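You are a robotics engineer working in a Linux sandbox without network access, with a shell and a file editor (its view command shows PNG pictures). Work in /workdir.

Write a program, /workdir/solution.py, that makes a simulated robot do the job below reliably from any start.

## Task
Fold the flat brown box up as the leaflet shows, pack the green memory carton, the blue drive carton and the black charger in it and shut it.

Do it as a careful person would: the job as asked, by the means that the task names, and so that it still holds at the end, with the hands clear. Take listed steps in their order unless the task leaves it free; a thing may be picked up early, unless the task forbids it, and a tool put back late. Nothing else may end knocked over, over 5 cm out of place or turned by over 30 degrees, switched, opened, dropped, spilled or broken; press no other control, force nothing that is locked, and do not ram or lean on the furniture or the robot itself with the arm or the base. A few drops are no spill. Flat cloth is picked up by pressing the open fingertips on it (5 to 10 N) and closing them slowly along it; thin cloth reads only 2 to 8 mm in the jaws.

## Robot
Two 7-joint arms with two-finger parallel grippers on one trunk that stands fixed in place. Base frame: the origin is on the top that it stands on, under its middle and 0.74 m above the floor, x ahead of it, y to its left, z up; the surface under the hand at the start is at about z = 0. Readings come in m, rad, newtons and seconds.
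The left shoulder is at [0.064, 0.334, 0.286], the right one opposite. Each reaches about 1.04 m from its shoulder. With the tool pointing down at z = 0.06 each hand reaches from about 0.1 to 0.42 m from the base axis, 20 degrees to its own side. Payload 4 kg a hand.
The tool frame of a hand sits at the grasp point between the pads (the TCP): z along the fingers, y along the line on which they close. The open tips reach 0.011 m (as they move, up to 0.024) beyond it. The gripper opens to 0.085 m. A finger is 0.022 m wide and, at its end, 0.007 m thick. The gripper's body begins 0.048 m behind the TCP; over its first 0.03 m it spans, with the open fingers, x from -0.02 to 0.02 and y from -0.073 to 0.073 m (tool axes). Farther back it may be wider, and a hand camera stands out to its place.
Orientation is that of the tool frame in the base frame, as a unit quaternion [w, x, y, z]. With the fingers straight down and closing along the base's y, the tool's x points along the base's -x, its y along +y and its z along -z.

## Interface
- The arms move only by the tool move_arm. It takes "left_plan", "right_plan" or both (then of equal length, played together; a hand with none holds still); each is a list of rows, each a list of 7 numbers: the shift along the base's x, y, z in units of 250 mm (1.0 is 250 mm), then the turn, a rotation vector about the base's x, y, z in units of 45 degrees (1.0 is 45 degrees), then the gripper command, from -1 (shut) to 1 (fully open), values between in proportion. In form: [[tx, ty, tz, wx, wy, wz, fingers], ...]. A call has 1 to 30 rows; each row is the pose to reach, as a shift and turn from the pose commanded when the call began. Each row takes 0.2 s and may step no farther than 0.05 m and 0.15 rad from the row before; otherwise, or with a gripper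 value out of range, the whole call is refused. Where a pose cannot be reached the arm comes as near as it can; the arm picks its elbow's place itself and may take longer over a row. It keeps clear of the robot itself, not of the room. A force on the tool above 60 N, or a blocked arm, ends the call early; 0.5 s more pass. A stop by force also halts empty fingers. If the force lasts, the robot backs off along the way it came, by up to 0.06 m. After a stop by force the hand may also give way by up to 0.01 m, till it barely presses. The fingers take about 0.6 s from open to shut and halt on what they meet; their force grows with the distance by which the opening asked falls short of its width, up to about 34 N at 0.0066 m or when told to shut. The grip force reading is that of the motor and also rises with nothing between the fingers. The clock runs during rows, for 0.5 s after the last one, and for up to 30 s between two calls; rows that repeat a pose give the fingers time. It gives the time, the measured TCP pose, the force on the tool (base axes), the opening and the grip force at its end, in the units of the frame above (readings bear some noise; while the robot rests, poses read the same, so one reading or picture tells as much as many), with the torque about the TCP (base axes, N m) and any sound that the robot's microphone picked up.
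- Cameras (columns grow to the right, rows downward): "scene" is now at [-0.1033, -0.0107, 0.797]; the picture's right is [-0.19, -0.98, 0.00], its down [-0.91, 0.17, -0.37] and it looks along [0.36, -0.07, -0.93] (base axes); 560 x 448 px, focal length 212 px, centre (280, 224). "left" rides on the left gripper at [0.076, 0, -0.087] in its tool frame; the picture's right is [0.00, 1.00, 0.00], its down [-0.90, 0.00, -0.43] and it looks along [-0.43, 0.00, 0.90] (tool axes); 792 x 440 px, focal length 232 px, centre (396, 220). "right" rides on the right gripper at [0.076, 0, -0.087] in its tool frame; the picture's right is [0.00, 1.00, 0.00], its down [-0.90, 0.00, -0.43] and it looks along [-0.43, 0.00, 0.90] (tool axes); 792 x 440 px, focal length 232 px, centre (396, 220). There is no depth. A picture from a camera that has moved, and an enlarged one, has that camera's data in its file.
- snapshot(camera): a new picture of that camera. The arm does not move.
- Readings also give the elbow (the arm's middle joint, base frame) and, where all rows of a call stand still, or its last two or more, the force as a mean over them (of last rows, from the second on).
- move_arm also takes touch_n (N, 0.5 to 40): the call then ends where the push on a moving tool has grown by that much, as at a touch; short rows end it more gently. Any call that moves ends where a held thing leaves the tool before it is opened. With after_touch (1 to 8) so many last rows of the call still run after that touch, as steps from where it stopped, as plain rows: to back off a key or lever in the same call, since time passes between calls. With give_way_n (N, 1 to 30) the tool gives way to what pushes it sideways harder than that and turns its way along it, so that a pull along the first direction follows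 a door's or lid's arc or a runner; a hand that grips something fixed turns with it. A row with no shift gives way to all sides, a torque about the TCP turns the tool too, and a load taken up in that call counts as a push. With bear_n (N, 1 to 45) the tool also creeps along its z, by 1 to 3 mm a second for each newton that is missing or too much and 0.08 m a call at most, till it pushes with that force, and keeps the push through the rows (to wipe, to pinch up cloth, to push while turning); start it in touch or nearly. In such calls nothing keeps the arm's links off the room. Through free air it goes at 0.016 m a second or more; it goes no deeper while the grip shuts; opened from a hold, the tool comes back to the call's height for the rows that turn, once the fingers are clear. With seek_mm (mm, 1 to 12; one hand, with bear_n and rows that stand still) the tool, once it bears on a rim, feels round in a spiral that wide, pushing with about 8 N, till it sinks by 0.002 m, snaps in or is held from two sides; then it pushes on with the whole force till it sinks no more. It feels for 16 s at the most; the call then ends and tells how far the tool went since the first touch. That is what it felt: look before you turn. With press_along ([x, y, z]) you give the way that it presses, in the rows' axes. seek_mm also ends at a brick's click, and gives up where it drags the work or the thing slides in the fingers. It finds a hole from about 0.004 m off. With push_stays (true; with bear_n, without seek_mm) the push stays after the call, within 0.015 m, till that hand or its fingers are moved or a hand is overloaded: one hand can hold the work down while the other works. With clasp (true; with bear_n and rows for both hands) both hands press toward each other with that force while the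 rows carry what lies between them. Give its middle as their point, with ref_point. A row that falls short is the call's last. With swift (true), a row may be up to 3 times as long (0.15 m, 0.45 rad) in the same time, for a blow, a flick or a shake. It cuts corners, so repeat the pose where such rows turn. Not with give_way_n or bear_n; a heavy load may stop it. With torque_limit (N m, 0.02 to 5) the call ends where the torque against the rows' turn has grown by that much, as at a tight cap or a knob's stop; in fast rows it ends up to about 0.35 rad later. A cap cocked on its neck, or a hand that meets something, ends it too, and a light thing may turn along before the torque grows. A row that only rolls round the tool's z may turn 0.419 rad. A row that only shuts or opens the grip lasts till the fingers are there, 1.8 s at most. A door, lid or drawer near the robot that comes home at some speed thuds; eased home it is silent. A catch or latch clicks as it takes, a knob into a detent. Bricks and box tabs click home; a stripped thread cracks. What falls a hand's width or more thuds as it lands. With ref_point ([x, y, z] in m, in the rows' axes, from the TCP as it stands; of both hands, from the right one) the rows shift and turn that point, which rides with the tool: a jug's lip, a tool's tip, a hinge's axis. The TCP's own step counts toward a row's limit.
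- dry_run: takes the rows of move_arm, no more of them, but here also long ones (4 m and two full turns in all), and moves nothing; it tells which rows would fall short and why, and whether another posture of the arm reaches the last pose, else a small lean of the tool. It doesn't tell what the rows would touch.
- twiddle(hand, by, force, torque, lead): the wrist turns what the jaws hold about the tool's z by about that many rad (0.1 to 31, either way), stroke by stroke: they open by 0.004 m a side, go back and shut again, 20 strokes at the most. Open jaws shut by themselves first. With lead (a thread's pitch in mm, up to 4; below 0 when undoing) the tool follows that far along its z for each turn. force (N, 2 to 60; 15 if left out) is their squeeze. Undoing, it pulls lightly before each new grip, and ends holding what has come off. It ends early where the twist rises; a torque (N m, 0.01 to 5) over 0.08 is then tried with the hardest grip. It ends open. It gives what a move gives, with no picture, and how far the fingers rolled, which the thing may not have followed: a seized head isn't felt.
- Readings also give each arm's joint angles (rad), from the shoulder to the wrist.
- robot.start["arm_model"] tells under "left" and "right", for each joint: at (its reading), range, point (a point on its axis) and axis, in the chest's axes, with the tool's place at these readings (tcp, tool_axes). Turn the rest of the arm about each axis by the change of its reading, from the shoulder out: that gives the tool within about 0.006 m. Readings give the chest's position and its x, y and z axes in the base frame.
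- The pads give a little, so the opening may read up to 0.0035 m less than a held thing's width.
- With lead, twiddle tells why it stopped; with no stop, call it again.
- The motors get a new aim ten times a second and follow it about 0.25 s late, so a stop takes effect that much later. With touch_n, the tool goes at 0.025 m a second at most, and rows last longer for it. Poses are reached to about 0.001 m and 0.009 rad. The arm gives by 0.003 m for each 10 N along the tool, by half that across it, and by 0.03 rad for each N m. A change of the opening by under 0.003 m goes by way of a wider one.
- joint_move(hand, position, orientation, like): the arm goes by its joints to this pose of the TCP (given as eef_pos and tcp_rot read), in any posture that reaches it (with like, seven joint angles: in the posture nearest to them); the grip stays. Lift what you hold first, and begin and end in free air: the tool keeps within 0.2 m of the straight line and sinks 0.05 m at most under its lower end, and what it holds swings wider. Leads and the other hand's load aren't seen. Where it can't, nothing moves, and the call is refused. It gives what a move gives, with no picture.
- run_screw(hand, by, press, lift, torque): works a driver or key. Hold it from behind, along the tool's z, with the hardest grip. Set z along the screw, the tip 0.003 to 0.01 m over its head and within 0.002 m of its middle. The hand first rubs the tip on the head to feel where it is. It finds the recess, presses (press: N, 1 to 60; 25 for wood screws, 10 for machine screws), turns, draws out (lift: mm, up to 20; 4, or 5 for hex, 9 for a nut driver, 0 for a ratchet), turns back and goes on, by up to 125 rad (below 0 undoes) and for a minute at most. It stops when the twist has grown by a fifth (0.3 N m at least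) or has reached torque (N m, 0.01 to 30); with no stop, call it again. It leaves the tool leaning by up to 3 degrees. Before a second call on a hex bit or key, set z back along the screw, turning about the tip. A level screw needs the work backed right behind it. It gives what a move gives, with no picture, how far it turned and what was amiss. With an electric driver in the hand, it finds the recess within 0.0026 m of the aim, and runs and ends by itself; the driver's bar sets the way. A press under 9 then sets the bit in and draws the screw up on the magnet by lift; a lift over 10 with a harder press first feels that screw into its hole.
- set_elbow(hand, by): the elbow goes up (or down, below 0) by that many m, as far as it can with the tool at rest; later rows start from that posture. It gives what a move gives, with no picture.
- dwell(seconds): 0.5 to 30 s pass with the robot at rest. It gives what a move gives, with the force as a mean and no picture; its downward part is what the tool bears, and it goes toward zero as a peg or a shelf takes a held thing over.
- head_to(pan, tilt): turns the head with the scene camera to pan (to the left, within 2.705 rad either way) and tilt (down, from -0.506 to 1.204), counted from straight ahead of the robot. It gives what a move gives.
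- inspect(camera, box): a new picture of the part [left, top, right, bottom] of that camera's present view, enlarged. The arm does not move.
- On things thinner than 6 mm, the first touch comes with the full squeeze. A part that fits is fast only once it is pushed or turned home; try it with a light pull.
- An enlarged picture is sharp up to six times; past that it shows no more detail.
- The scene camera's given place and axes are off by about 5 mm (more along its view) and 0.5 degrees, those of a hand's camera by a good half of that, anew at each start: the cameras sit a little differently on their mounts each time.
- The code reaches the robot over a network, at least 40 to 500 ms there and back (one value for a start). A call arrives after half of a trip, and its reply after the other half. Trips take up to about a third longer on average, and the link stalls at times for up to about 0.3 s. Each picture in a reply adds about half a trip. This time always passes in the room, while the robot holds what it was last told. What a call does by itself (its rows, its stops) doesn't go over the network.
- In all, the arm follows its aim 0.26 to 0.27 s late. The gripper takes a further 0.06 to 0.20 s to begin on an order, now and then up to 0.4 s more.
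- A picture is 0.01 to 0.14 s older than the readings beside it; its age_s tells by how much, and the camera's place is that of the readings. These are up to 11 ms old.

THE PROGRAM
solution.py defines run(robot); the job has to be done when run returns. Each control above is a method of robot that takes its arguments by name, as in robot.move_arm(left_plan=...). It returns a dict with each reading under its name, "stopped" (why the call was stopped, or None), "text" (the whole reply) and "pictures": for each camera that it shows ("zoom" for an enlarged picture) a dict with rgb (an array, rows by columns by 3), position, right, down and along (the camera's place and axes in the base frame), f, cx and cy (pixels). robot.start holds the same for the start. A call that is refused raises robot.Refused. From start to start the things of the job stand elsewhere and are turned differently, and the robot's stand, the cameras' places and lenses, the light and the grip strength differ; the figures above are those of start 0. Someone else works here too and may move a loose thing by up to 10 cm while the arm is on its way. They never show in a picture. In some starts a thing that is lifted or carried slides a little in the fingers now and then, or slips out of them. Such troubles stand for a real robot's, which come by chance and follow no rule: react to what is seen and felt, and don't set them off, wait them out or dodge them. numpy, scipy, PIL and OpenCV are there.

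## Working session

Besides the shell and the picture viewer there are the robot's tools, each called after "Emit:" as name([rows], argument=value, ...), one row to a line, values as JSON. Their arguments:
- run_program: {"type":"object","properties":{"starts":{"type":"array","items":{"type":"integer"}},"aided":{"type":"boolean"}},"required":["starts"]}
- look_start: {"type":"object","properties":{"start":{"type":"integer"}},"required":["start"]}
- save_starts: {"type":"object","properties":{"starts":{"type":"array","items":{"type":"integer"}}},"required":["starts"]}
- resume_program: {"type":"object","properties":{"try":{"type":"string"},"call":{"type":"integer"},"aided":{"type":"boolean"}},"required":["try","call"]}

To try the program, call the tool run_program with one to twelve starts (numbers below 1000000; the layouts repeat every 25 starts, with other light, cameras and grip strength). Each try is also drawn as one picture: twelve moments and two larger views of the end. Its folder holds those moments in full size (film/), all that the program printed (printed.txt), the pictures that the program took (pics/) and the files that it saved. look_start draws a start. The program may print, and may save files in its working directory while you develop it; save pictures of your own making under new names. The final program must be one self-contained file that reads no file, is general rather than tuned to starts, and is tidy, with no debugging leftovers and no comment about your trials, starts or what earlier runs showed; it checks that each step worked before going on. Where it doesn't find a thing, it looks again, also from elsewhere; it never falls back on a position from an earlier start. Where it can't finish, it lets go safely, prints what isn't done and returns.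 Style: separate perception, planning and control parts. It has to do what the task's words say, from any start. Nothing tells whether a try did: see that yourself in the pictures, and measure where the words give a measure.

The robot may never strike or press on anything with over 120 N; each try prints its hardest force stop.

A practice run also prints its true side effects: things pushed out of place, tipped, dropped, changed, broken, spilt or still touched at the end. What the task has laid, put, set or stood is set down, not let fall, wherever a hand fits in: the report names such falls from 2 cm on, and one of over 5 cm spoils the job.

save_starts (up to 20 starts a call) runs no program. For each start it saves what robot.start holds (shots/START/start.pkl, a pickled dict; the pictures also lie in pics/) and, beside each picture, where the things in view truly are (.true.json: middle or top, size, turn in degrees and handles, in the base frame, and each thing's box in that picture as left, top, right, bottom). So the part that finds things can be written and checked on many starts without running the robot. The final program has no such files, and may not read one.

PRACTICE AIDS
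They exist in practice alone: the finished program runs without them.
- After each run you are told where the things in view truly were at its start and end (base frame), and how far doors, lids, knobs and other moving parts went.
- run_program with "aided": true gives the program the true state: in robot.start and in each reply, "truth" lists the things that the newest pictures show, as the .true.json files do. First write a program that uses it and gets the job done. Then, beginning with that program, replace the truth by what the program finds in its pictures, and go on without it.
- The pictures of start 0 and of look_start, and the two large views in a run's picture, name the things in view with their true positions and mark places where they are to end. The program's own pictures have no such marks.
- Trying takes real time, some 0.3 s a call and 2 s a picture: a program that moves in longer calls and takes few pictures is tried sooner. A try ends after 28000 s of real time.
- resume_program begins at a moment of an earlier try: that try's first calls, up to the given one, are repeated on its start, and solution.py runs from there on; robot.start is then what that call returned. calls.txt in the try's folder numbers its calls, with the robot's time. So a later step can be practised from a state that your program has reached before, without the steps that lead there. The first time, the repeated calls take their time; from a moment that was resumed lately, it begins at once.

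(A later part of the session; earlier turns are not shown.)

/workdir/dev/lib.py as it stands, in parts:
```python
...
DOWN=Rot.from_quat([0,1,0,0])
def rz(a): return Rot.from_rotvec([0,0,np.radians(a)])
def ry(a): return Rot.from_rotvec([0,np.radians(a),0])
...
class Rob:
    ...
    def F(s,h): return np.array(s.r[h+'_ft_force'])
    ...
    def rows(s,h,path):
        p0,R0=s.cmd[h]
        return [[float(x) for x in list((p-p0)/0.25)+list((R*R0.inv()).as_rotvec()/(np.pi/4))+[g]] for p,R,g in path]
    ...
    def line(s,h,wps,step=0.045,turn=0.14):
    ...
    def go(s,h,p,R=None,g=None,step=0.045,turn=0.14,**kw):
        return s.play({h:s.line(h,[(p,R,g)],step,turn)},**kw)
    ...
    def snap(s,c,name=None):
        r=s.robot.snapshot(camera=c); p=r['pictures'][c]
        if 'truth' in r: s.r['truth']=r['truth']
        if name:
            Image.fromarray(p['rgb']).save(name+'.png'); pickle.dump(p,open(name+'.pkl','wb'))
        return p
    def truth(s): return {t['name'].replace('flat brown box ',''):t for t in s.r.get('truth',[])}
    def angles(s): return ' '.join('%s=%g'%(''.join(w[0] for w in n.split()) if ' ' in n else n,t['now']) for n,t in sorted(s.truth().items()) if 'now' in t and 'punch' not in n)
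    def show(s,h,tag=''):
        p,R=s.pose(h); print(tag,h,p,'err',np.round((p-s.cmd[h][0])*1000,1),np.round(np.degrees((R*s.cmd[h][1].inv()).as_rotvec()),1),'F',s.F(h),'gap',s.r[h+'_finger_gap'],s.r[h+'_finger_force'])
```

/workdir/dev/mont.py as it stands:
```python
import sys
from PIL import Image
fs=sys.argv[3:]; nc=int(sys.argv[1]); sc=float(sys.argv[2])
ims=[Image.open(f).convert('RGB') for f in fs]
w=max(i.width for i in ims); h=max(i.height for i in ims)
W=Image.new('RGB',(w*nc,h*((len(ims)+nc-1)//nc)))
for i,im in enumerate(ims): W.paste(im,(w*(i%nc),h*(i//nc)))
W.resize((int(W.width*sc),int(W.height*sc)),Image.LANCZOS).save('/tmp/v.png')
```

Emit:
run_program(starts=[19])

```text
start 19: the program ran to its end; ended at 12 s after 9 calls; force stops 0; side effects: none; picture: runs/006_start19/film.png
truly, at the start (base frame, m): flat brown box middle [0.146, 0.041, 0.002], turned 89.0 degrees; green memory carton middle [0.097, -0.185, 0.009], turned 50.0 degrees; flat brown box inside top [0.145, 0.041, 0.003], turned 89.0 degrees; blue drive carton middle [0.257, -0.29, 0.009], turned 169.0 degrees; black charger middle [0.191, 0.255, 0.012], turned -80.0 degrees; flat brown box inner wall middle [0.287, 0.039, 0.002], turned to 0.0 degrees (shut 90.0, open 0.0); flat brown box wall top middle [0.261, 0.039, 0.002], turned to -0.0 degrees (shut 90.0, open 0.0); flat brown box right front ear middle [0.24, 0.164, 0.002], turned to -0.0 degrees (shut 90.0, open 0.0); flat brown box front wall middle [0.236, 0.04, 0.002], turned to -0.0 degrees (shut 90.0, open 0.0); flat brown box left front ear middle [0.236, -0.084, 0.002], turned to -0.0 degrees (shut 90.0, open 0.0); flat brown box right side middle [0.148, 0.165, 0.002], turned to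 0.0 degrees (shut 90.0, open 0.0); flat brown box left side middle [0.144, -0.083, 0.002], turned to 0.0 degrees (shut 90.0, open 0.0)
truly, at the end (base frame, m): flat brown box middle [0.146, 0.041, 0.002], turned 89.0 degrees; green memory carton middle [0.097, -0.185, 0.009], turned 50.0 degrees; flat brown box inside top [0.145, 0.041, 0.003], turned 89.0 degrees; blue drive carton middle [0.257, -0.29, 0.009], turned 169.0 degrees; black charger middle [0.191, 0.255, 0.012], turned -80.0 degrees; flat brown box wall top middle [0.261, 0.039, 0.002], turned to -0.0 degrees (shut 90.0, open 0.0); flat brown box front wall middle [0.236, 0.04, 0.002], turned to -0.0 degrees (shut 90.0, open 0.0); flat brown box inner wall middle [0.287, 0.039, 0.002], turned to 0.0 degrees (shut 90.0, open 0.0); flat brown box left front ear middle [0.236, -0.084, 0.002], turned to -0.0 degrees (shut 90.0, open 0.0); flat brown box right front ear middle [0.24, 0.164, 0.002], turned to -0.0 degrees (shut 90.0, open 0.0); flat brown box left side middle [0.144, -0.083, 0.002], turned to 0.0 degrees (shut 90.0, open 0.0); flat brown box right side middle [0.148, 0.165, 0.002], turned to 0.0 degrees (shut 90.0, open 0.0); flat brown box back wall middle [0.057, 0.043, 0.002], turned to -0.0 degrees (shut 90.0, open 0.0); flat brown box left back ear middle [0.056, -0.081, 0.002], turned to 0.0 degrees (shut 90.0, open 0.0); flat brown box right back ear middle [0.06, 0.167, 0.002], turned to 0.0 degrees (shut 90.0, open 0.0); flat brown box lid middle [-0.027, 0.044, 0.002], turned to -0.0 degrees (shut 90.0, open 0.0)
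truly, parts that move: flat brown box inner wall turns from 90 (shut) to 0 (open) degrees: 0 at the start, 0 to 0 on the way, 0 at the end; flat brown box wall top turns from 90 (shut) to 0 (open) degrees: -0 at the start, -0 to -0 on the way, -0 at the end; flat brown box right front ear turns from 90 (shut) to 0 (open) degrees: -0 at the start, -0 to -0 on the way, -0 at the end; flat brown box front wall turns from 90 (shut) to 0 (open) degrees: -0 at the start, -0 to -0 on the way, -0 at the end; flat brown box left front ear turns from 90 (shut) to 0 (open) degrees: -0 at the start, -0 to -0 on the way, -0 at the end; flat brown box right side turns from 90 (shut) to 0 (open) degrees: 0 at the start, 0 to 0 on the way, 0 at the end; flat brown box left side turns from 90 (shut) to 0 (open) degrees: 0 at the start, 0 to 0 on the way, 0 at the end; flat brown box back wall turns from 90 (shut) to 0 (open) degrees: -0 at the start, -0 to -0 on the way, -0 at the end
 left [0.2793 0.0386 0.2207] err [-0.7 -1.4  0.7] [ 0.2 -0.1 -0.1] F [ 0.7 -0.6  0.2] gap 0.0852 0.0
 left [0.3001 0.0404 0.2508] err [0.1 0.4 0.8] [ 0.2 -0.2  0. ] F [ 0.2 -0.3 -0.4] gap 0.0852 0.0
 right [ 0.1531 -0.2212  0.2376] err [ 53.1 -21.2  17.6] [-5.8 -8.3 13.8] F [ 0.2 -0.7 -0.2] gap 0.0851 0.0
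 left [0.2506 0.0386 0.1605] err [ 0.6 -1.4  0.5] [ 0.2 -0.2 -0.2] F [0.7 0.1 0.5] gap 0.0852 0.1
```

```bash
cd /workdir; python3 dev/mont.py 2 1 runs/006_start19/{a,b,c,d}.png
```

```text
(no output)
```

View /tmp/v.png

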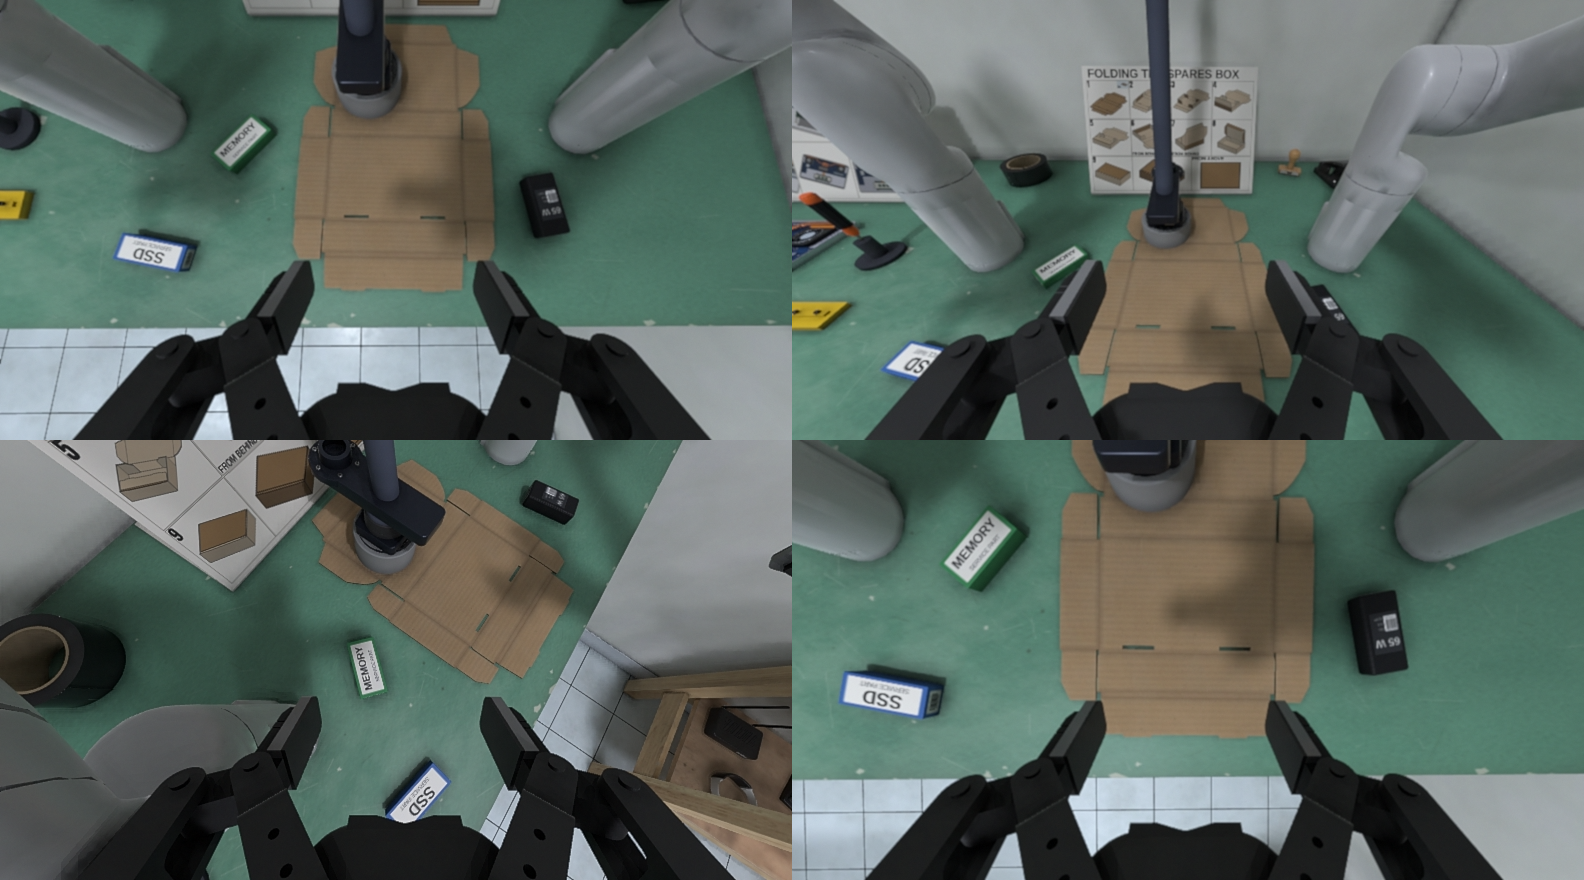

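```bash
cd /workdir; cat > dev/rect.py <<'E'
import numpy as np, cv2, json, pickle, sys
from PIL import Image
def load(f):
    if f.endswith('.pkl'): return pickle.load(open(f,'rb'))
    p=json.load(open(f[:-4]+'.json')); p={k:np.array(v) if isinstance(v,list) else v for k,v in p.items()}
    p['rgb']=np.array(Image.open(f).convert('RGB')); return p
def proj(p,P):
    d=P-p['position']; z=d@p['along']
    return np.stack([p['cx']+p['f']*(d@p['right'])/z,p['cy']+p['f']*(d@p['down'])/z],-1),z
def rect(p,c,yaw,xr,yr,res,z=0.003):
    X,Y=np.meshgrid(np.arange(xr[0],xr[1],res),np.arange(yr[1],yr[0],-res))
    a=np.radians(yaw); P=np.stack([c[0]+X*np.cos(a)-Y*np.sin(a),c[1]+X*np.sin(a)+Y*np.cos(a),0*X+z],-1)
    uv,d=proj(p,P); uv[d<0.01]=-10
    return cv2.remap(p['rgb'],(uv[...,0]-.5).astype('f4'),(uv[...,1]-.5).astype('f4'),cv2.INTER_CUBIC)
def grid(im,xr,yr,res,st=0.02):
    im=im.copy()
    for x in np.arange(np.ceil(xr[0]/st)*st,xr[1],st):
        u=int(round((x-xr[0])/res)); cv2.putText(im,'%d'%round(x*1000),(u-12,12),0,0.35,(255,255,0),1)
        for y in np.arange(np.ceil(yr[0]/st)*st,yr[1],st):
            v=int(round((yr[1]-y)/res)); cv2.circle(im,(u,v),1,(255,0,0),-1); cv2.putText(im,'%d'%round(y*1000),(0,v+4),0,0.35,(255,255,0),1)
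    return im
E
cat > /tmp/a.py <<'E'
import sys; sys.path.insert(0,'dev')
from rect import *
xr=(-.17,.17); yr=(-.18,.29); res=0.0005
a=rect(load('runs/005_start0/pics/013_left.png'),(0.151,-0.158),-83.8,xr,yr,res)
b=rect(load('runs/005_start0/pics/016_left.png'),(0.151,-0.158),-83.8,xr,yr,res)
Image.fromarray(np.hstack([grid(a,xr,yr,res),grid(b,xr,yr,res)])).save('/tmp/v.png')
E
python3 /tmp/a.py
```

```text
(no output)
```

View /tmp/v.png

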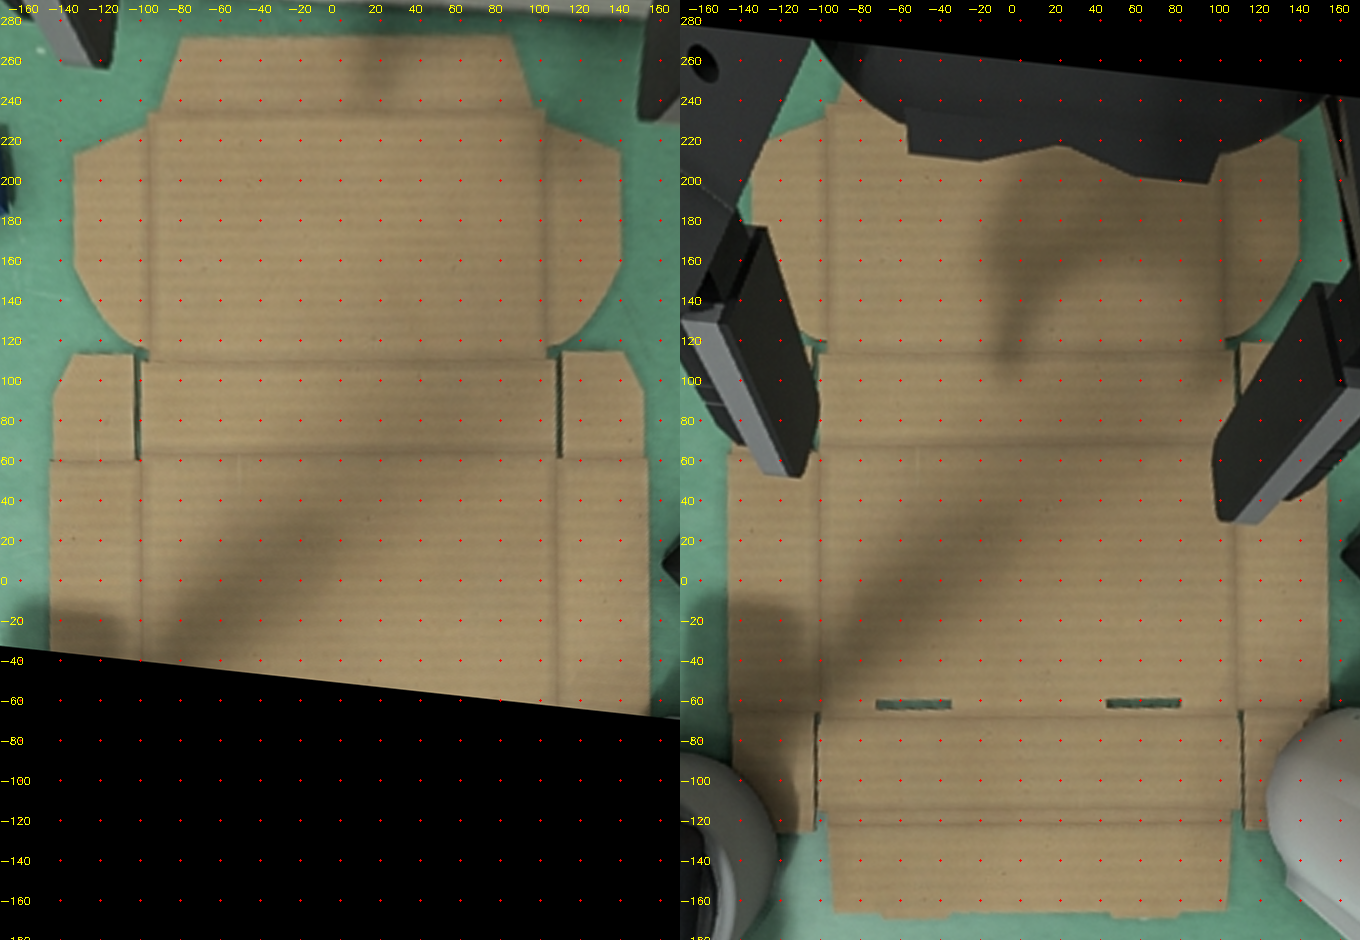

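```bash
cd /workdir; cat >> dev/lib.py <<'E'
def tip(g): return 0.011+np.sqrt(0.0575**2-(0.037-(0.0852-g)/2)**2)-0.044
def gc(g): return float(np.clip(g/0.0852*2-1,-1,1))
Z=np.array([0,0,1.])
def frame(z,y):
    z=np.array(z,float); z/=np.linalg.norm(z); y=np.array(y,float); y-=z*(y@z); y/=np.linalg.norm(y)
    return Rot.from_matrix(np.column_stack([np.cross(y,z),y,z]))
class Box:
    def __init__(s,T):
        t=T['flat brown box']; s.c=np.array(t['centre'][:2]+[0.]); s.yaw=t['yaw']; s.R=rz(s.yaw)
    def P(s,x,y,z): return s.c+s.R.apply([x/1000,y/1000,z/1000])
    def V(s,x,y,z=0): return s.R.apply([x,y,z])
    def inv(s,p): return np.round(s.R.inv().apply(np.array(p)-s.c)*1000,1)
E
cat > solution.py <<'E'
import sys; sys.path.insert(0,'/workdir/dev')
from lib import *
def run(robot):
    b=Rob(robot); B=Box(b.truth()); h='right'
    out=B.V(-1,0); ysgn=-1   # tool y = ysgn*out
    hinge=B.P(-101.5,0,3)
    def pose(a,th,g,dz=0):
        th=np.radians(th); u=out*np.cos(th)+Z*np.sin(th); z=out*np.sin(th)-Z*np.cos(th)
        P=hinge-out*(a+0.007)+Z*dz
        return P+u*(0.007+g/2)-z*tip(g), frame(z,ysgn*u), gc(g)
    # watcher
    b.go('left',[0.40,0.12,0.16],rz(0)*ry(30)*DOWN)
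    b.go(h,*pose(0.030,-2,0.080,0.10)); b.go(h,*pose(0.030,-2,0.080,0.01)); b.show(h)
    b.go(h,*pose(0.030,-2,0.080,-0.006),touch_n=4); b.show(h,'touch')
    print('dz',b.pose(h)[0]-pose(0.030,-2,0.080,0)[0])
    b.snap(h,'a0'); b.snap('left','l0'); print(b.angles())
    L=0.045; a=0.030
    for k,ph in enumerate([0,10,20,35,50,65]):
        f=np.radians(ph); th=np.degrees(np.arctan2(L*np.sin(f),a+L*np.cos(f)))-2; g=np.hypot(L*np.sin(f),a+L*np.cos(f))-0.003
        b.go(h,*pose(a,th,g,-0.002),turn=0.05); b.show(h,ph); b.snap(h,'a%d'%(k+1)); print(b.angles(),b.truth()['flat brown box']['centre'],b.truth()['flat brown box']['tilt'])
    b.snap('left','l1')
    b.go(h,*pose(a,th,0.085,-0.002)); b.snap(h,'a8'); print(b.angles())
    b.go(h,*pose(a,th,0.085,0.05)); b.snap(h,'a9'); print(b.angles())
E
```

```text
(no output)
```

Emit:
run_program(starts=[3], aided=true)

```text
start 3: the program ran to its end; ended at 26 s after 23 calls; force stops 0; side effects: none; picture: runs/007_start3/film.png
truly, at the start (base frame, m): flat brown box middle [0.271, -0.031, 0.002], turned 80.0 degrees; green memory carton middle [0.016, -0.199, 0.009], turned -125.0 degrees; flat brown box inside top [0.269, -0.03, 0.003], turned 80.0 degrees; blue drive carton middle [0.168, -0.406, 0.009], turned -4.0 degrees; black charger middle [0.204, 0.31, 0.012], turned 174.0 degrees; flat brown box right front ear middle [0.383, 0.075, 0.002], turned to -0.0 degrees (shut 90.0, open 0.0); flat brown box inner wall middle [0.409, -0.055, 0.002], turned to -0.0 degrees (shut 90.0, open 0.0); flat brown box wall top middle [0.384, -0.051, 0.002], turned to -0.0 degrees (shut 90.0, open 0.0); flat brown box front wall middle [0.359, -0.046, 0.002], turned to -0.0 degrees (shut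 90.0, open 0.0); flat brown box right side middle [0.293, 0.091, 0.002], turned to 0.0 degrees (shut 90.0, open 0.0); flat brown box left front ear middle [0.339, -0.169, 0.002], turned to -0.0 degrees (shut 90.0, open 0.0); flat brown box right back ear middle [0.205, 0.107, 0.002], turned to 0.0 degrees (shut 90.0, open 0.0); screw rack middle [0.24, -0.605, 0.007], turned 90.0 degrees
truly, at the end (base frame, m): flat brown box middle [0.272, -0.033, 0.002], turned 80.0 degrees; green memory carton middle [0.016, -0.199, 0.009], turned -125.0 degrees; flat brown box inside top [0.271, -0.032, 0.003], turned 80.0 degrees; blue drive carton middle [0.168, -0.406, 0.009], turned -4.0 degrees; black charger middle [0.204, 0.31, 0.012], turned 174.0 degrees; flat brown box left side middle [0.251, -0.155, 0.002], turned to 0.4 degrees (shut 90.0, open 0.0); flat brown box left back ear middle [0.164, -0.14, 0.002], turned to 0.0 degrees (shut 90.0, open 0.0); flat brown box left front ear middle [0.342, -0.17, 0.002], turned to 0.0 degrees (shut 90.0, open 0.0); flat brown box back wall middle [0.184, -0.017, 0.002], turned to 0.0 degrees (shut 90.0, open 0.0); flat brown box front wall middle [0.36, -0.048, 0.002], turned to 0.0 degrees (shut 90.0, open 0.0); flat brown box right front ear middle [0.384, 0.074, 0.002], turned to 0.0 degrees (shut 90.0, open 0.0); flat brown box wall top middle [0.386, -0.052, 0.002], turned to -0.0 degrees (shut 90.0, open 0.0); flat brown box left lid wing middle [0.079, -0.115, 0.002], turned to 0.0 degrees (shut 90.0, open 0.0); flat brown box right side middle [0.293, 0.09, 0.002], turned to 0.0 degrees (shut 90.0, open 0.0); flat brown box inner wall middle [0.411, -0.056, 0.002], turned to -0.0 degrees (shut 90.0, open 0.0);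 flat brown box lid middle [0.102, -0.003, 0.002], turned to 0.0 degrees (shut 90.0, open 0.0)
truly, parts that move: flat brown box right front ear turns from 90 (shut) to 0 (open) degrees: -0 at the start, -0 to -0 on the way, 0 at the end; flat brown box inner wall turns from 90 (shut) to 0 (open) degrees: -0 at the start, -0 to -0 on the way, -0 at the end; flat brown box wall top turns from 90 (shut) to 0 (open) degrees: -0 at the start, -0 to -0 on the way, -0 at the end; flat brown box front wall turns from 90 (shut) to 0 (open) degrees: -0 at the start, -0 to -0 on the way, 0 at the end; flat brown box right side turns from 90 (shut) to 0 (open) degrees: 0 at the start, 0 to 0 on the way, 0 at the end; flat brown box left front ear turns from 90 (shut) to 0 (open) degrees: -0 at the start, -0 to -0 on the way, 0 at the end; flat brown box right back ear turns from 90 (shut) to 0 (open) degrees: 0 at the start, 0 to 0 on the way, 0 at the end; flat brown box back wall turns from 90 (shut) to 0 (open) degrees: -0 at the start, -0 to -0 on the way, 0 at the end
 right [ 0.2509 -0.1415  0.025 ] err [-0.7 -0.3  0.6] [-0.2 -0.  -0.1] F [0.7 0.3 0.7] gap 0.08 0.1
STOP stopped in row 1 (right hand): the force on the tool changed by as much as was asked; the commanded pose now lies on the row's line, as far along as the tool got
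touch right [ 0.2501 -0.1428  0.0142] err [0. 0. 0.] [0. 0. 0.] F [-0.7 -0.5  2.3] gap 0.0805 0.5
dz [-0.0015 -0.0016 -0.0002]
bw=0 fw=0 iw=-0 lbe=0 lfe=0 llw=0 ls=0 lid=-0 rfe=-0 rs=0 wt=-0
0 right [ 0.2535 -0.1375  0.0172] err [ 1.3 -0.1  1.9] [-0.  -0.1  0.4] F [-1.1 -1.9  8.1] gap 0.0716 5.0
bw=0 fw=-0 iw=-0 lbe=0 lfe=0 llw=0 ls=0.1 lid=0 rfe=0 rs=0 wt=-0 [0.272, -0.028, 0.002] 0
STOP stopped in row 3 (right hand): the held thing left the tool; the commanded pose is now the measured one
10 right [ 0.2544 -0.1342  0.0206] err [0. 0. 0.] [0. 0. 0.] F [0.8 1.6 1. ] gap 0.0719 0.4
bw=0 fw=0 iw=-0 lbe=0 lfe=0 llw=0 ls=0.4 lid=0 rfe=0 rs=0 wt=-0 [0.273, -0.028, 0.002] 0
20 right [ 0.2533 -0.1336  0.0253] err [ 0.3 -0.7  1. ] [0.  0.1 0.1] F [-0.2  0.5  1. ] gap 0.0719 0.5
bw=0 fw=0 iw=-0 lbe=0 lfe=0 llw=0 ls=0.4 lid=0 rfe=0 rs=0 wt=-0 [0.273, -0.028, 0.002] 0
35 right [ 0.2536 -0.1283  0.0317] err [-0.4 -0.7  1.3] [-0.3  0.2 -0.1] F [-0.8  0.7  2.2] gap 0.0693 0.7
bw=0 fw=0 iw=-0 lbe=0 lfe=0 llw=0 ls=0.4 lid=0 rfe=0 rs=0 wt=-0 [0.272, -0.028, 0.002] 0
50 right [ 0.2548 -0.1271  0.0318] err [-0.4 -6.5 -3.6] [ 8.7 -1.4 -0. ] F [0.4 0.9 4. ] gap 0.0654 1.3
bw=0 fw=0 iw=-0 lbe=0 lfe=0 llw=0 ls=0.4 lid=-0 rfe=0 rs=0 wt=-0 [0.273, -0.029, 0.002] 0
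65 right [ 0.2543 -0.127   0.0321] err [ -2.4 -14.8  -6.7] [17.8 -3.1  0.1] F [0.2 0.3 4. ] gap 0.0608 0.3
bw=0 fw=0 iw=-0 lbe=0 lfe=0 llw=0 ls=0.4 lid=-0 rfe=0 rs=0 wt=-0 [0.272, -0.031, 0.002] 0
bw=0 fw=0 iw=-0 lbe=0 lfe=0 llw=0 ls=0.4 lid=0 rfe=0 rs=0 wt=-0
bw=0 fw=0 iw=-0 lbe=0 lfe=0 llw=0 ls=0.4 lid=0 rfe=0 rs=0 wt=-0
```

```bash
cd /workdir; python3 dev/mont.py 2 1 runs/007_start3/{a0,a1,a2,l0}.png
```

```text
(no output)
```

View /tmp/v.png

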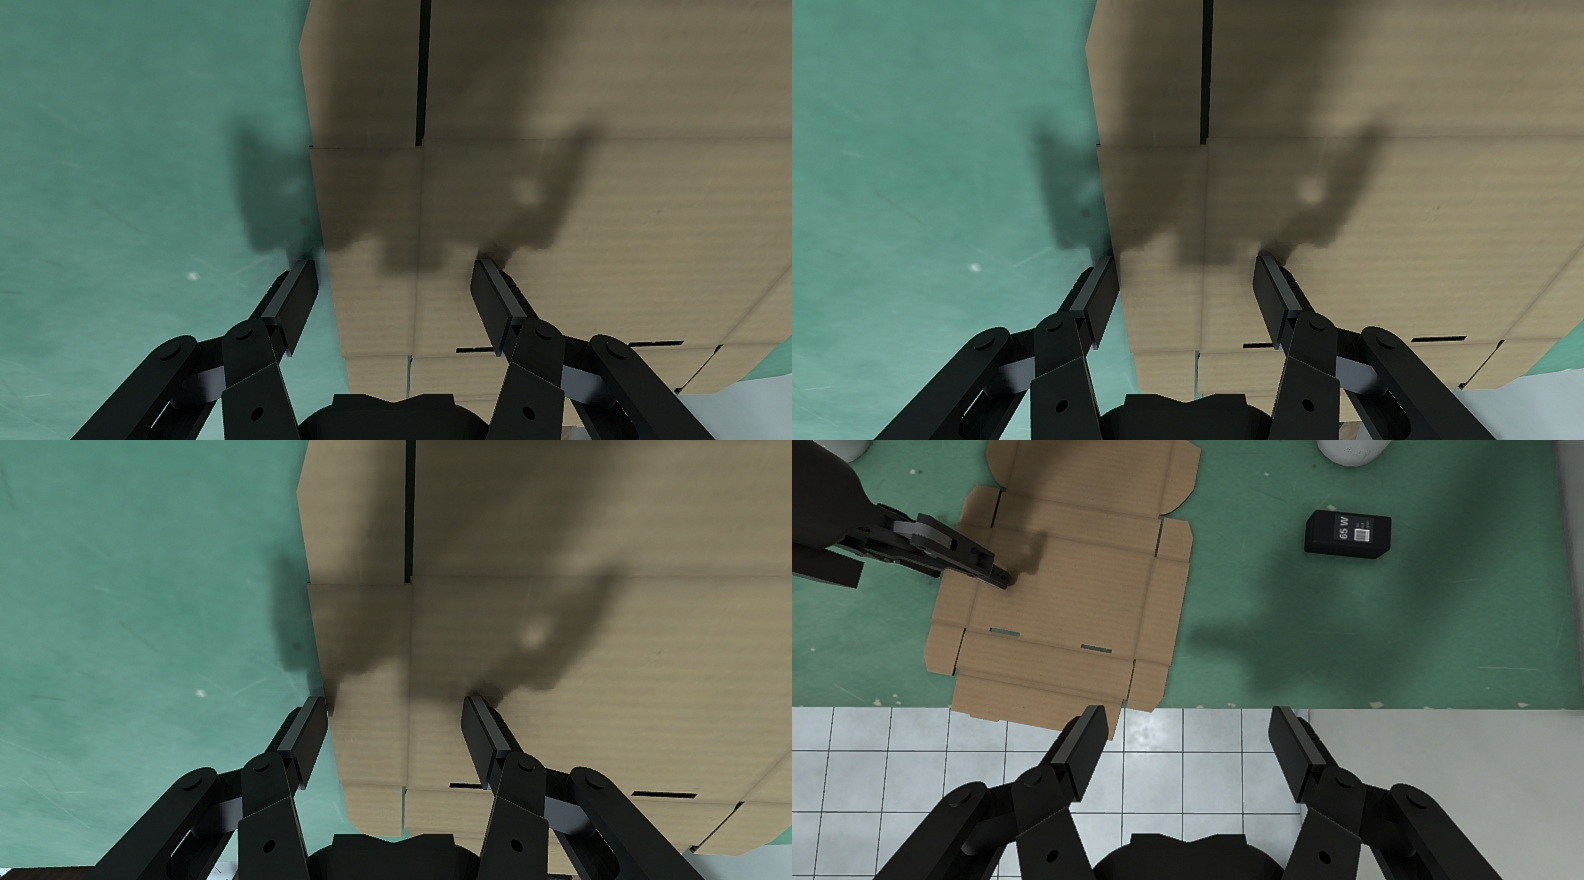

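```bash
cd /workdir; cat > solution.py <<'E'
import sys; sys.path.insert(0,'/workdir/dev')
from lib import *
def run(robot):
    b=Rob(robot); B=Box(b.truth()); h='right'
    out=B.V(-1,0)
    RL=frame(-Z,-out)
    def L(x,y,z): return B.P(x,y,z)+Z*tip(0)
    b.go('left',L(40,0,80),RL,-1); b.go('left',L(40,0,8),RL,-1); b.show('left')
    b.go('left',L(40,0,-3),touch_n=3); b.show('left','touch'); print(B.inv(b.pose('left')[0]))
    b.go('left',None,bear_n=10); b.show('left','bear');print(B.inv(b.pose('left')[0]))
    b.go('left',b.cmd['left'][0]+B.V(0.01,0),bear_n=10,step=0.003); b.show('left','drag'); print(B.V(1,0)@b.F('left'))
    b.snap('left'); print(b.truth()['flat brown box']['centre'])
    b.go('left',None,bear_n=25,push_stays=True); b.show('left','bear')
    B=Box(b.truth())
    R=frame(-Z,B.V(0,1))
    if R.apply([1,0,0])@out<0: R=frame(-Z,B.V(0,-1))
    R=frame(-Z,-out)
    def Pp(x,z): return B.P(x-7,0,z)+Z*tip(0)
    b.go(h,Pp(-152,80),R,-1); b.go(h,Pp(-152,6)); b.go(h,Pp(-152,-4),touch_n=3); b.show(h,'table'); p=B.inv(b.pose(h)[0]); print(p)
    z0=p[2]-tip(0)*1000+0.8
    for push in (1.5,3):
        b.go(h,Pp(-152,z0+3)); b.go(h,Pp(-152,z0)); print(B.inv(b.pose(h)[0]),b.F(h))
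        b.go(h,Pp(-140,z0),touch_n=3,step=0.002); p=B.inv(b.pose(h)[0]); print('edge',p,B.R.inv().apply(b.F(h)))
        x0=p[0]+7
        for dz in (0,0.5,1,2,3,5,8):
            b.go(h,Pp(x0+push,z0+dz)); b.snap(h,'a%d_%d'%(push,dz)); print(dz,B.inv(b.pose(h)[0]),B.R.inv().apply(b.F(h)),b.F('left'),b.truth()['left side']['now'])
        b.go(h,Pp(-155,z0+8))
E
```

```text
(no output)
```

Emit:
run_program(starts=[3], aided=true)

```text
start 3: the program ran to its end; ended at 46 s after 46 calls; force stops 0; side effects: spares box is still touched; picture: runs/008_start3/film.png
truly, at the start (base frame, m): flat brown box middle [0.271, -0.031, 0.002], turned 80.0 degrees; green memory carton middle [0.016, -0.199, 0.009], turned -125.0 degrees; flat brown box inside top [0.269, -0.03, 0.003], turned 80.0 degrees; blue drive carton middle [0.168, -0.406, 0.009], turned -4.0 degrees; black charger middle [0.204, 0.31, 0.012], turned 174.0 degrees; flat brown box right front ear middle [0.383, 0.075, 0.002], turned to -0.0 degrees (shut 90.0, open 0.0); flat brown box inner wall middle [0.409, -0.055, 0.002], turned to -0.0 degrees (shut 90.0, open 0.0); flat brown box wall top middle [0.384, -0.051, 0.002], turned to -0.0 degrees (shut 90.0, open 0.0); flat brown box front wall middle [0.359, -0.046, 0.002], turned to -0.0 degrees (shut 90.0, open 0.0); flat brown box right side middle [0.293, 0.091, 0.002], turned to 0.0 degrees (shut 90.0, open 0.0); flat brown box left front ear middle [0.339, -0.169, 0.002], turned to -0.0 degrees (shut 90.0, open 0.0); flat brown box right back ear middle [0.205, 0.107, 0.002], turned to 0.0 degrees (shut 90.0, open 0.0); screw rack middle [0.24, -0.605, 0.007], turned 90.0 degrees
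truly, at the end (base frame, m): flat brown box middle [0.272, -0.027, 0.002], turned 80.0 degrees; green memory carton middle [0.016, -0.199, 0.009], turned -125.0 degrees; flat brown box inside top [0.271, -0.027, 0.003], turned 80.0 degrees; blue drive carton middle [0.168, -0.406, 0.009], turned -4.0 degrees; black charger middle [0.204, 0.31, 0.012], turned 174.0 degrees; flat brown box left side middle [0.251, -0.15, 0.002], turned to 0.0 degrees (shut 90.0, open 0.0); flat brown box right side middle [0.294, 0.095, 0.002], turned to 0.1 degrees (shut 90.0, open 0.0); flat brown box back wall middle [0.184, -0.012, 0.002], turned to 0.1 degrees (shut 90.0, open 0.0); flat brown box front wall middle [0.36, -0.043, 0.002], turned to 0.0 degrees (shut 90.0, open 0.0); flat brown box left front ear middle [0.341, -0.165, 0.002], turned to 0.0 degrees (shut 90.0, open 0.0); flat brown box left back ear middle [0.164, -0.134, 0.002], turned to 0.1 degrees (shut 90.0, open 0.0); flat brown box right back ear middle [0.207, 0.11, 0.002], turned to 0.1 degrees (shut 90.0, open 0.0); flat brown box right front ear middle [0.384, 0.079, 0.002], turned to 0.0 degrees (shut 90.0, open 0.0); flat brown box wall top middle [0.386, -0.047, 0.002], turned to -0.0 degrees (shut 90.0, open 0.0); flat brown box inner wall middle [0.411, -0.052, 0.002], turned to -0.0 degrees (shut 90.0, open 0.0); flat brown box lid middle [0.102, 0.003, 0.002], turned to -0.1 degrees (shut 90.0, open 0.0)
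truly, parts that move: flat brown box right front ear turns from 90 (shut) to 0 (open) degrees: -0 at the start, -0 to -0 on the way, 0 at the end; flat brown box inner wall turns from 90 (shut) to 0 (open) degrees: -0 at the start, -0 to -0 on the way, -0 at the end; flat brown box wall top turns from 90 (shut) to 0 (open) degrees: -0 at the start, -0 to -0 on the way, -0 at the end; flat brown box front wall turns from 90 (shut) to 0 (open) degrees: -0 at the start, -0 to -0 on the way, 0 at the end; flat brown box right side turns from 90 (shut) to 0 (open) degrees: 0 at the start, 0 to 0.1 on the way, 0.1 at the end; flat brown box left front ear turns from 90 (shut) to 0 (open) degrees: -0 at the start, -0 to -0 on the way, 0 at the end; flat brown box right back ear turns from 90 (shut) to 0 (open) degrees: 0 at the start, 0 to 0.1 on the way, 0.1 at the end; flat brown box back wall turns from 90 (shut) to 0 (open) degrees: -0 at the start, -0 to 0.1 on the way, 0.1 at the end
 left [0.2774 0.0097 0.0328] err [-0.5  1.3  0.6] [-0.2  0.1  0.2] F [ 0.1  0.7 -0.2] gap 0.0001 29.4
STOP stopped in row 1 (left hand): the force on the tool changed by as much as was asked; the commanded pose now lies on the row's line, as far along as the tool got
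touch left [0.2769 0.0097 0.0268] err [0. 0. 0.] [0. 0. 0.] F [0.2 0.3 1.2] gap 0.0001 26.7
[41.1  1.3 26.8]
bear left [0.2771 0.0097 0.0266] err [0. 0. 0.] [0. 0. 0.] F [-0.6  2.   7.4] gap 0.0001 27.0
[41.1  1.1 26.6]
drag left [0.2792 0.0149 0.0265] err [0. 0. 0.] [0. 0. 0.] F [-2.3 -3.2 10. ] gap 0.0001 26.6
-3.5507756182730055
[0.272, -0.028, 0.002]
bear left [0.2791 0.015  0.0263] err [0. 0. 0.] [0. 0. 0.] F [-1.9 -3.  19.6] gap 0.0001 26.5
table right [ 0.2483 -0.1824  0.0372] err [ 3.9  1.2 17. ] [-0.1  0.  -0.2] F [-0.2  1.2  0.3] gap 0.0001 29.8
[-157.2   -3.6   37.2]
[-156.5   -4.1   56.3] [-0.4  0.4 -1.1]
edge [-143.1   -3.7   57.5] [0.255  0.8573 0.8   ]
0 [-137.8   -2.3   57.4] [0.2086 0.5445 0.7   ] [-4.1  0.2 24.7] 0.0
0.5 [-137.8   -2.2   58.5] [-0.3706  0.9501  0.5   ] [-3.6 -1.  23.7] 0.0
1 [-138.    -2.3   58.3] [ 0.1506 -0.2781  0.4   ] [-2.7 -1.2 24.2] 0.0
2 [-137.9   -2.3   58.4] [-0.0521  0.2954 -0.5   ] [-1.5 -0.9 24.3] 0.0
3 [-137.9   -2.4   59.5] [0.226 0.446 0.8  ] [-2.4 -1.2 24.6] 0.0
5 [-137.9   -2.5   60.6] [-0.5041 -0.5966  0.2   ] [-2.1 -1.6 24.8] 0.0
8 [-137.2   -2.3   64. ] [ 0.5271 -0.1101 -0.4   ] [-1.3 -1.  25. ] 0.0
[-155.2   -3.3   56.3] [-0.9  0.7 -0.9]
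edge [-143.5   -2.9   57.4] [ 0.3359 -0.7531 -1.    ]
0 [-136.8   -3.    57. ] [ 0.3128 -0.0464  0.8   ] [-3.1 -1.2 24.2] 0.0
0.5 [-136.7   -3.8   58.2] [ 0.3475 -0.2433 -0.3   ] [-2.8 -1.6 24.2] 0.0
1 [-136.9   -3.    58.4] [-0.6777  0.3882 -0.9   ] [-2.7 -1.7 24.1] 0.0
2 [-137.5   -3.2   59.6] [ 0.417  -0.6373  0.3   ] [-3.  -1.3 24.7] 0.0
3 [-137.5   -3.3   59.6] [ 0.1679 -0.3766 -0.4   ] [-2.6 -0.8 24.9] 0.0
5 [-138.    -2.2   62. ] [0.029  0.4113 0.2   ] [-2.8 -2.3 25. ] 0.0
8 [-137.5   -1.4   65.2] [ 0.3649 -0.3418  0.4   ] [-3.  -1.  25.4] 0.0
```

```bash
cd /workdir; cat > solution.py <<'E'
import sys; sys.path.insert(0,'/workdir/dev')
from lib import *
def run(robot):
    b=Rob(robot); B=Box(b.truth()); h='right'
    out=B.V(-1,0)
    def T(th): 
        th=np.radians(th); u=out*np.cos(th)+Z*np.sin(th); z=out*np.sin(th)-Z*np.cos(th); return frame(z,-u)
    b.go(h,[0.254,-0.127,0.06],T(0)); b.show(h); print(b.r['right_joint angles'],b.r['right_elbow'])
    def dry(h,p,R):
        r=robot.dry_run(**{h+'_plan':b.rows(h,b.line(h,[(p,R)]))}); print({k:v for k,v in r.items() if k not in('truth','pictures')})
    dry(h,[0.254,-0.127,0.06],T(45))
    dry(h,[0.2,-0.2,0.03],T(0))
    for th in (10,20,30,45,60):
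        b.go(h,[0.254,-0.127,0.06],T(th)); b.show(h,th); print(b.r['right_joint angles'],b.r['right_elbow'])
    b.go(h,[0.3,-0.06,0.06],T(0))
    for y in (0.2,0.15,0.12,0.09,0.06):
        dry('left',[0.3,y,0.06],DOWN)
    b.go('left',[0.3,0.2,0.06],DOWN);b.go('left',[0.3,-0.05,0.06],DOWN,step=0.02); b.show('left'); b.show('right'); print(b.r['text'][:400])
E
```

```text
(no output)
```

Emit:
run_program(starts=[3], aided=true)

```text
start 3: the program ran to its end; ended at 19 s after 16 calls; force stops 0; side effects: none; picture: runs/009_start3/film.png
truly, at the start (base frame, m): flat brown box middle [0.271, -0.031, 0.002], turned 80.0 degrees; green memory carton middle [0.016, -0.199, 0.009], turned -125.0 degrees; flat brown box inside top [0.269, -0.03, 0.003], turned 80.0 degrees; blue drive carton middle [0.168, -0.406, 0.009], turned -4.0 degrees; black charger middle [0.204, 0.31, 0.012], turned 174.0 degrees; flat brown box right front ear middle [0.383, 0.075, 0.002], turned to -0.0 degrees (shut 90.0, open 0.0); flat brown box inner wall middle [0.409, -0.055, 0.002], turned to -0.0 degrees (shut 90.0, open 0.0); flat brown box wall top middle [0.384, -0.051, 0.002], turned to -0.0 degrees (shut 90.0, open 0.0); flat brown box front wall middle [0.359, -0.046, 0.002], turned to -0.0 degrees (shut 90.0, open 0.0); flat brown box right side middle [0.293, 0.091, 0.002], turned to 0.0 degrees (shut 90.0, open 0.0); flat brown box left front ear middle [0.339, -0.169, 0.002], turned to -0.0 degrees (shut 90.0, open 0.0); flat brown box right back ear middle [0.205, 0.107, 0.002], turned to 0.0 degrees (shut 90.0, open 0.0); screw rack middle [0.24, -0.605, 0.007], turned 90.0 degrees
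truly, at the end (base frame, m): flat brown box middle [0.271, -0.031, 0.002], turned 80.0 degrees; green memory carton middle [0.016, -0.199, 0.009], turned -125.0 degrees; flat brown box inside top [0.269, -0.03, 0.003], turned 80.0 degrees; blue drive carton middle [0.168, -0.406, 0.009], turned -4.0 degrees; black charger middle [0.204, 0.31, 0.012], turned 174.0 degrees; flat brown box left front ear middle [0.339, -0.169, 0.002], turned to -0.0 degrees (shut 90.0, open 0.0); flat brown box left side middle [0.249, -0.153, 0.002], turned to 0.0 degrees (shut 90.0, open 0.0); flat brown box front wall middle [0.359, -0.046, 0.002], turned to -0.0 degrees (shut 90.0, open 0.0); flat brown box wall top middle [0.384, -0.051, 0.002], turned to -0.0 degrees (shut 90.0, open 0.0); flat brown box right side middle [0.293, 0.091, 0.002], turned to 0.0 degrees (shut 90.0, open 0.0); flat brown box right front ear middle [0.383, 0.075, 0.002], turned to -0.0 degrees (shut 90.0, open 0.0); flat brown box inner wall middle [0.409, -0.055, 0.002], turned to -0.0 degrees (shut 90.0, open 0.0); flat brown box back wall middle [0.183, -0.015, 0.002], turned to -0.0 degrees (shut 90.0, open 0.0); flat brown box left back ear middle [0.162, -0.137, 0.002], turned to 0.0 degrees (shut 90.0, open 0.0); flat brown box right back ear middle [0.205, 0.107, 0.002], turned to 0.0 degrees (shut 90.0, open 0.0); flat brown box lid middle [0.1, 0.0, 0.002], turned to -0.0 degrees (shut 90.0, open 0.0)
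truly, parts that move: flat brown box right front ear turns from 90 (shut) to 0 (open) degrees: -0 at the start, -0 to -0 on the way, -0 at the end; flat brown box inner wall turns from 90 (shut) to 0 (open) degrees: -0 at the start, -0 to -0 on the way, -0 at the end; flat brown box wall top turns from 90 (shut) to 0 (open) degrees: -0 at the start, -0 to -0 on the way, -0 at the end; flat brown box front wall turns from 90 (shut) to 0 (open) degrees: -0 at the start, -0 to -0 on the way, -0 at the end; flat brown box right side turns from 90 (shut) to 0 (open) degrees: 0 at the start, 0 to 0 on the way, 0 at the end; flat brown box left front ear turns from 90 (shut) to 0 (open) degrees: -0 at the start, -0 to -0 on the way, -0 at the end; flat brown box right back ear turns from 90 (shut) to 0 (open) degrees: 0 at the start, 0 to 0 on the way, 0 at the end; flat brown box left side turns from 90 (shut) to 0 (open) degrees: 0 at the start, 0 to 0 on the way, 0 at the end
 2, 3 (row 2: joint 4 at its end (1 is at the shoulder); short by 0.02 m and 0.0 rad; no clear posture reaches the last pose from here; it does with the tool turned by [-0.262, 0.052, 0.0] rad about the base axes)', 'right hand would fall short': 'row 2, 3 (row 2: joint 4 at its end (1 is at the shoulder); short by 0.02 m and 0.0 rad; no clear posture reaches the last pose from here; it does with the tool turned by [-0.262, 0.052, 0.0] rad about the base axes)'}
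10 right [ 0.2534 -0.1269  0.0602] err [-0.6  0.1  0.2] [-0.  -0.2 -0.1] F [ 0.4 -0.3 -0.1] gap 0.0855 0.0
[1.77, 0.983, 1.41, 2.265, -0.983, 1.07, -3.06] [-0.0011, 0.0171, 0.5142]
20 right [ 0.2539 -0.1271  0.0598] err [-0.1 -0.1 -0.2] [ 1.4 -0.3 -0.1] F [ 0.3  0.1 -0.1] gap 0.0855 0.1
[1.81, 1.26, 1.583, 2.145, -0.974, 1.377, -3.061] [-0.0231, 0.0654, 0.4117]
30 right [ 0.2538 -0.127   0.0599] err [-0.2  0.  -0.1] [11.3 -1.9 -0.1] F [-0.4 -0.8  0.1] gap 0.0855 0.1
[1.81, 1.258, 1.581, 2.145, -0.974, 1.377, -3.06] [-0.0228, 0.0618, 0.4044]
45 right [ 0.2538 -0.1271  0.0599] err [-0.2 -0.1 -0.1] [26.1 -4.5 -0.2] F [0.3 0.3 0.5] gap 0.0855 0.0
[1.81, 1.258, 1.581, 2.145, -0.974, 1.377, -3.06] [-0.0228, 0.0618, 0.4044]
60 right [ 0.2538 -0.1271  0.0599] err [-0.2 -0.1 -0.1] [40.9 -7.2 -0.2] F [ 0.5 -0.9  0.3] gap 0.0855 0.1
[1.81, 1.258, 1.583, 2.145, -0.974, 1.377, -3.06] [-0.0228, 0.0618, 0.4044]
{'stopped': None, 'text': 'every row is in reach', 'every row is in reach': ''}
{'stopped': None, 'text': 'every row is in reach', 'every row is in reach': ''}
{'stopped': None, 'text': 'every row is in reach', 'every row is in reach': ''}
{'stopped': None, 'text': 'every row is in reach', 'every row is in reach': ''}
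{'stopped': None, 'text': 'every row is in reach', 'every row is in reach': ''}
STOP stopped in row 13 (right hand): the arm was blocked (hand on the other arm); the commanded pose is now the measured one
 left [0.312  0.0008 0.0504] err [0. 0. 0.] [0. 0. 0.] F [ 3.2  3.  -0.7] gap 0.0852 0.0
 right [ 0.3057 -0.1285  0.0542] err [  5.7 -68.5  -5.8] [19.  -6.2 -1.1] F [-2.2 -3.   0.9] gap 0.0855 0.0
time_s: 18.8
left_eef_pos: [0.312, 0.0008, 0.0504]
left_tcp_rot: [-0.025, -0.041, 0.999, 0.006]
left_ft_force: [3.2, 3.0, -0.7]
left_wrist_torque: [-0.09, 0.08, 0.16]
left_finger_gap: 0.0852
left_finger_force: 0.0
left_joint angles: [0.675, 0.675, -0.312, 1.904, 0.269, 0.641, 1.915]
left_elbow: [0.2704, 0.1704, 0.6134]
right_eef_pos: [0.3057, -0.1285, 0.0542]
right_tcp_rot: [0.039, 0.095, 0.98, 0.
```

```bash
cd /workdir; cat $(ls -d runs/*/ | tail -1)printed.txt | cut -c1-700 | head -24
```

```text
 right [ 0.255  -0.1257  0.0591] err [ 1.   1.3 -0.9] [ 0.3 -0.3  0. ] F [-0.1  0.5 -0.2] gap 0.0855 0.2
[1.621, 0.712, 1.185, 2.402, -1.082, 0.759, -2.925] [0.0539, -0.0516, 0.5996]
{'stopped': None, 'text': "right hand would fall short: row 3, 4, 5, 6 (row 3: the arm would meet the robot's body; short by 0.0 m and 0.07 rad; another posture of the arm reaches the last pose)", 'right hand would fall short': "row 3, 4, 5, 6 (row 3: the arm would meet the robot's body; short by 0.0 m and 0.07 rad; another posture of the arm reaches the last pose)"}
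{'stopped': None, 'text': 'right hand would fall short: row 2, 3 (row 2: joint 4 at its end (1 is at the shoulder); short by 0.02 m and 0.0 rad; no clear posture reaches the last pose from here; it does with the tool turned by [-0.262, 0.052, 0.0] rad about the base axes)', 'right hand would fall short': 'row 2, 3 (row 2: joint 4 at its end (1 is at the shoulder); short by 0.02 m and 0.0 rad; no clear posture reaches the last pose from here; it does with the tool turned by [-0.262, 0.052, 0.0] rad about the base axes)'}
10 right [ 0.2534 -0.1269  0.0602] err [-0.6  0.1  0.2] [-0.  -0.2 -0.1] F [ 0.4 -0.3 -0.1] gap 0.0855 0.0
[1.77, 0.983, 1.41, 2.265, -0.983, 1.07, -3.06] [-0.0011, 0.0171, 0.5142]
20 right [ 0.2539 -0.1271  0.0598] err [-0.1 -0.1 -0.2] [ 1.4 -0.3 -0.1] F [ 0.3  0.1 -0.1] gap 0.0855 0.1
[1.81, 1.26, 1.583, 2.145, -0.974, 1.377, -3.061] [-0.0231, 0.0654, 0.4117]
30 right [ 0.2538 -0.127   0.0599] err [-0.2  0.  -0.1] [11.3 -1.9 -0.1] F [-0.4 -0.8  0.1] gap 0.0855 0.1
[1.81, 1.258, 1.581, 2.145, -0.974, 1.377, -3.06] [-0.0228, 0.0618, 0.4044]
45 right [ 0.2538 -0.1271  0.0599] err [-0.2 -0.1 -0.1] [26.1 -4.5 -0.2] F [0.3 0.3 0.5] gap 0.0855 0.0
[1.81, 1.258, 1.581, 2.145, -0.974, 1.377, -3.06] [-0.0228, 0.0618, 0.4044]
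60 right [ 0.2538 -0.1271  0.0599] err [-0.2 -0.1 -0.1] [40.9 -7.2 -0.2] F [ 0.5 -0.9  0.3] gap 0.0855 0.1
[1.81, 1.258, 1.583, 2.145, -0.974, 1.377, -3.06] [-0.0228, 0.0618, 0.4044]
{'stopped': None, 'text': 'every row is in reach', 'every row is in reach': ''}
{'stopped': None, 'text': 'every row is in reach', 'every row is in reach': ''}
{'stopped': None, 'text': 'every row is in reach', 'every row is in reach': ''}
{'stopped': None, 'text': 'every row is in reach', 'every row is in reach': ''}
{'stopped': None, 'text': 'every row is in reach', 'every row is in reach': ''}
STOP stopped in row 13 (right hand): the arm was blocked (hand on the other arm); the commanded pose is now the measured one
 left [0.312  0.0008 0.0504] err [0. 0. 0.] [0. 0. 0.] F [ 3.2  3.  -0.7] gap 0.0852 0.0
 right [ 0.3057 -0.1285  0.0542] err [  5.7 -68.5  -5.8] [19.  -6.2 -1.1] F [-2.2 -3.   0.9] gap 0.0855 0.0
time_s: 18.8
left_eef_pos: [0.312, 0.0008, 0.0504]
```

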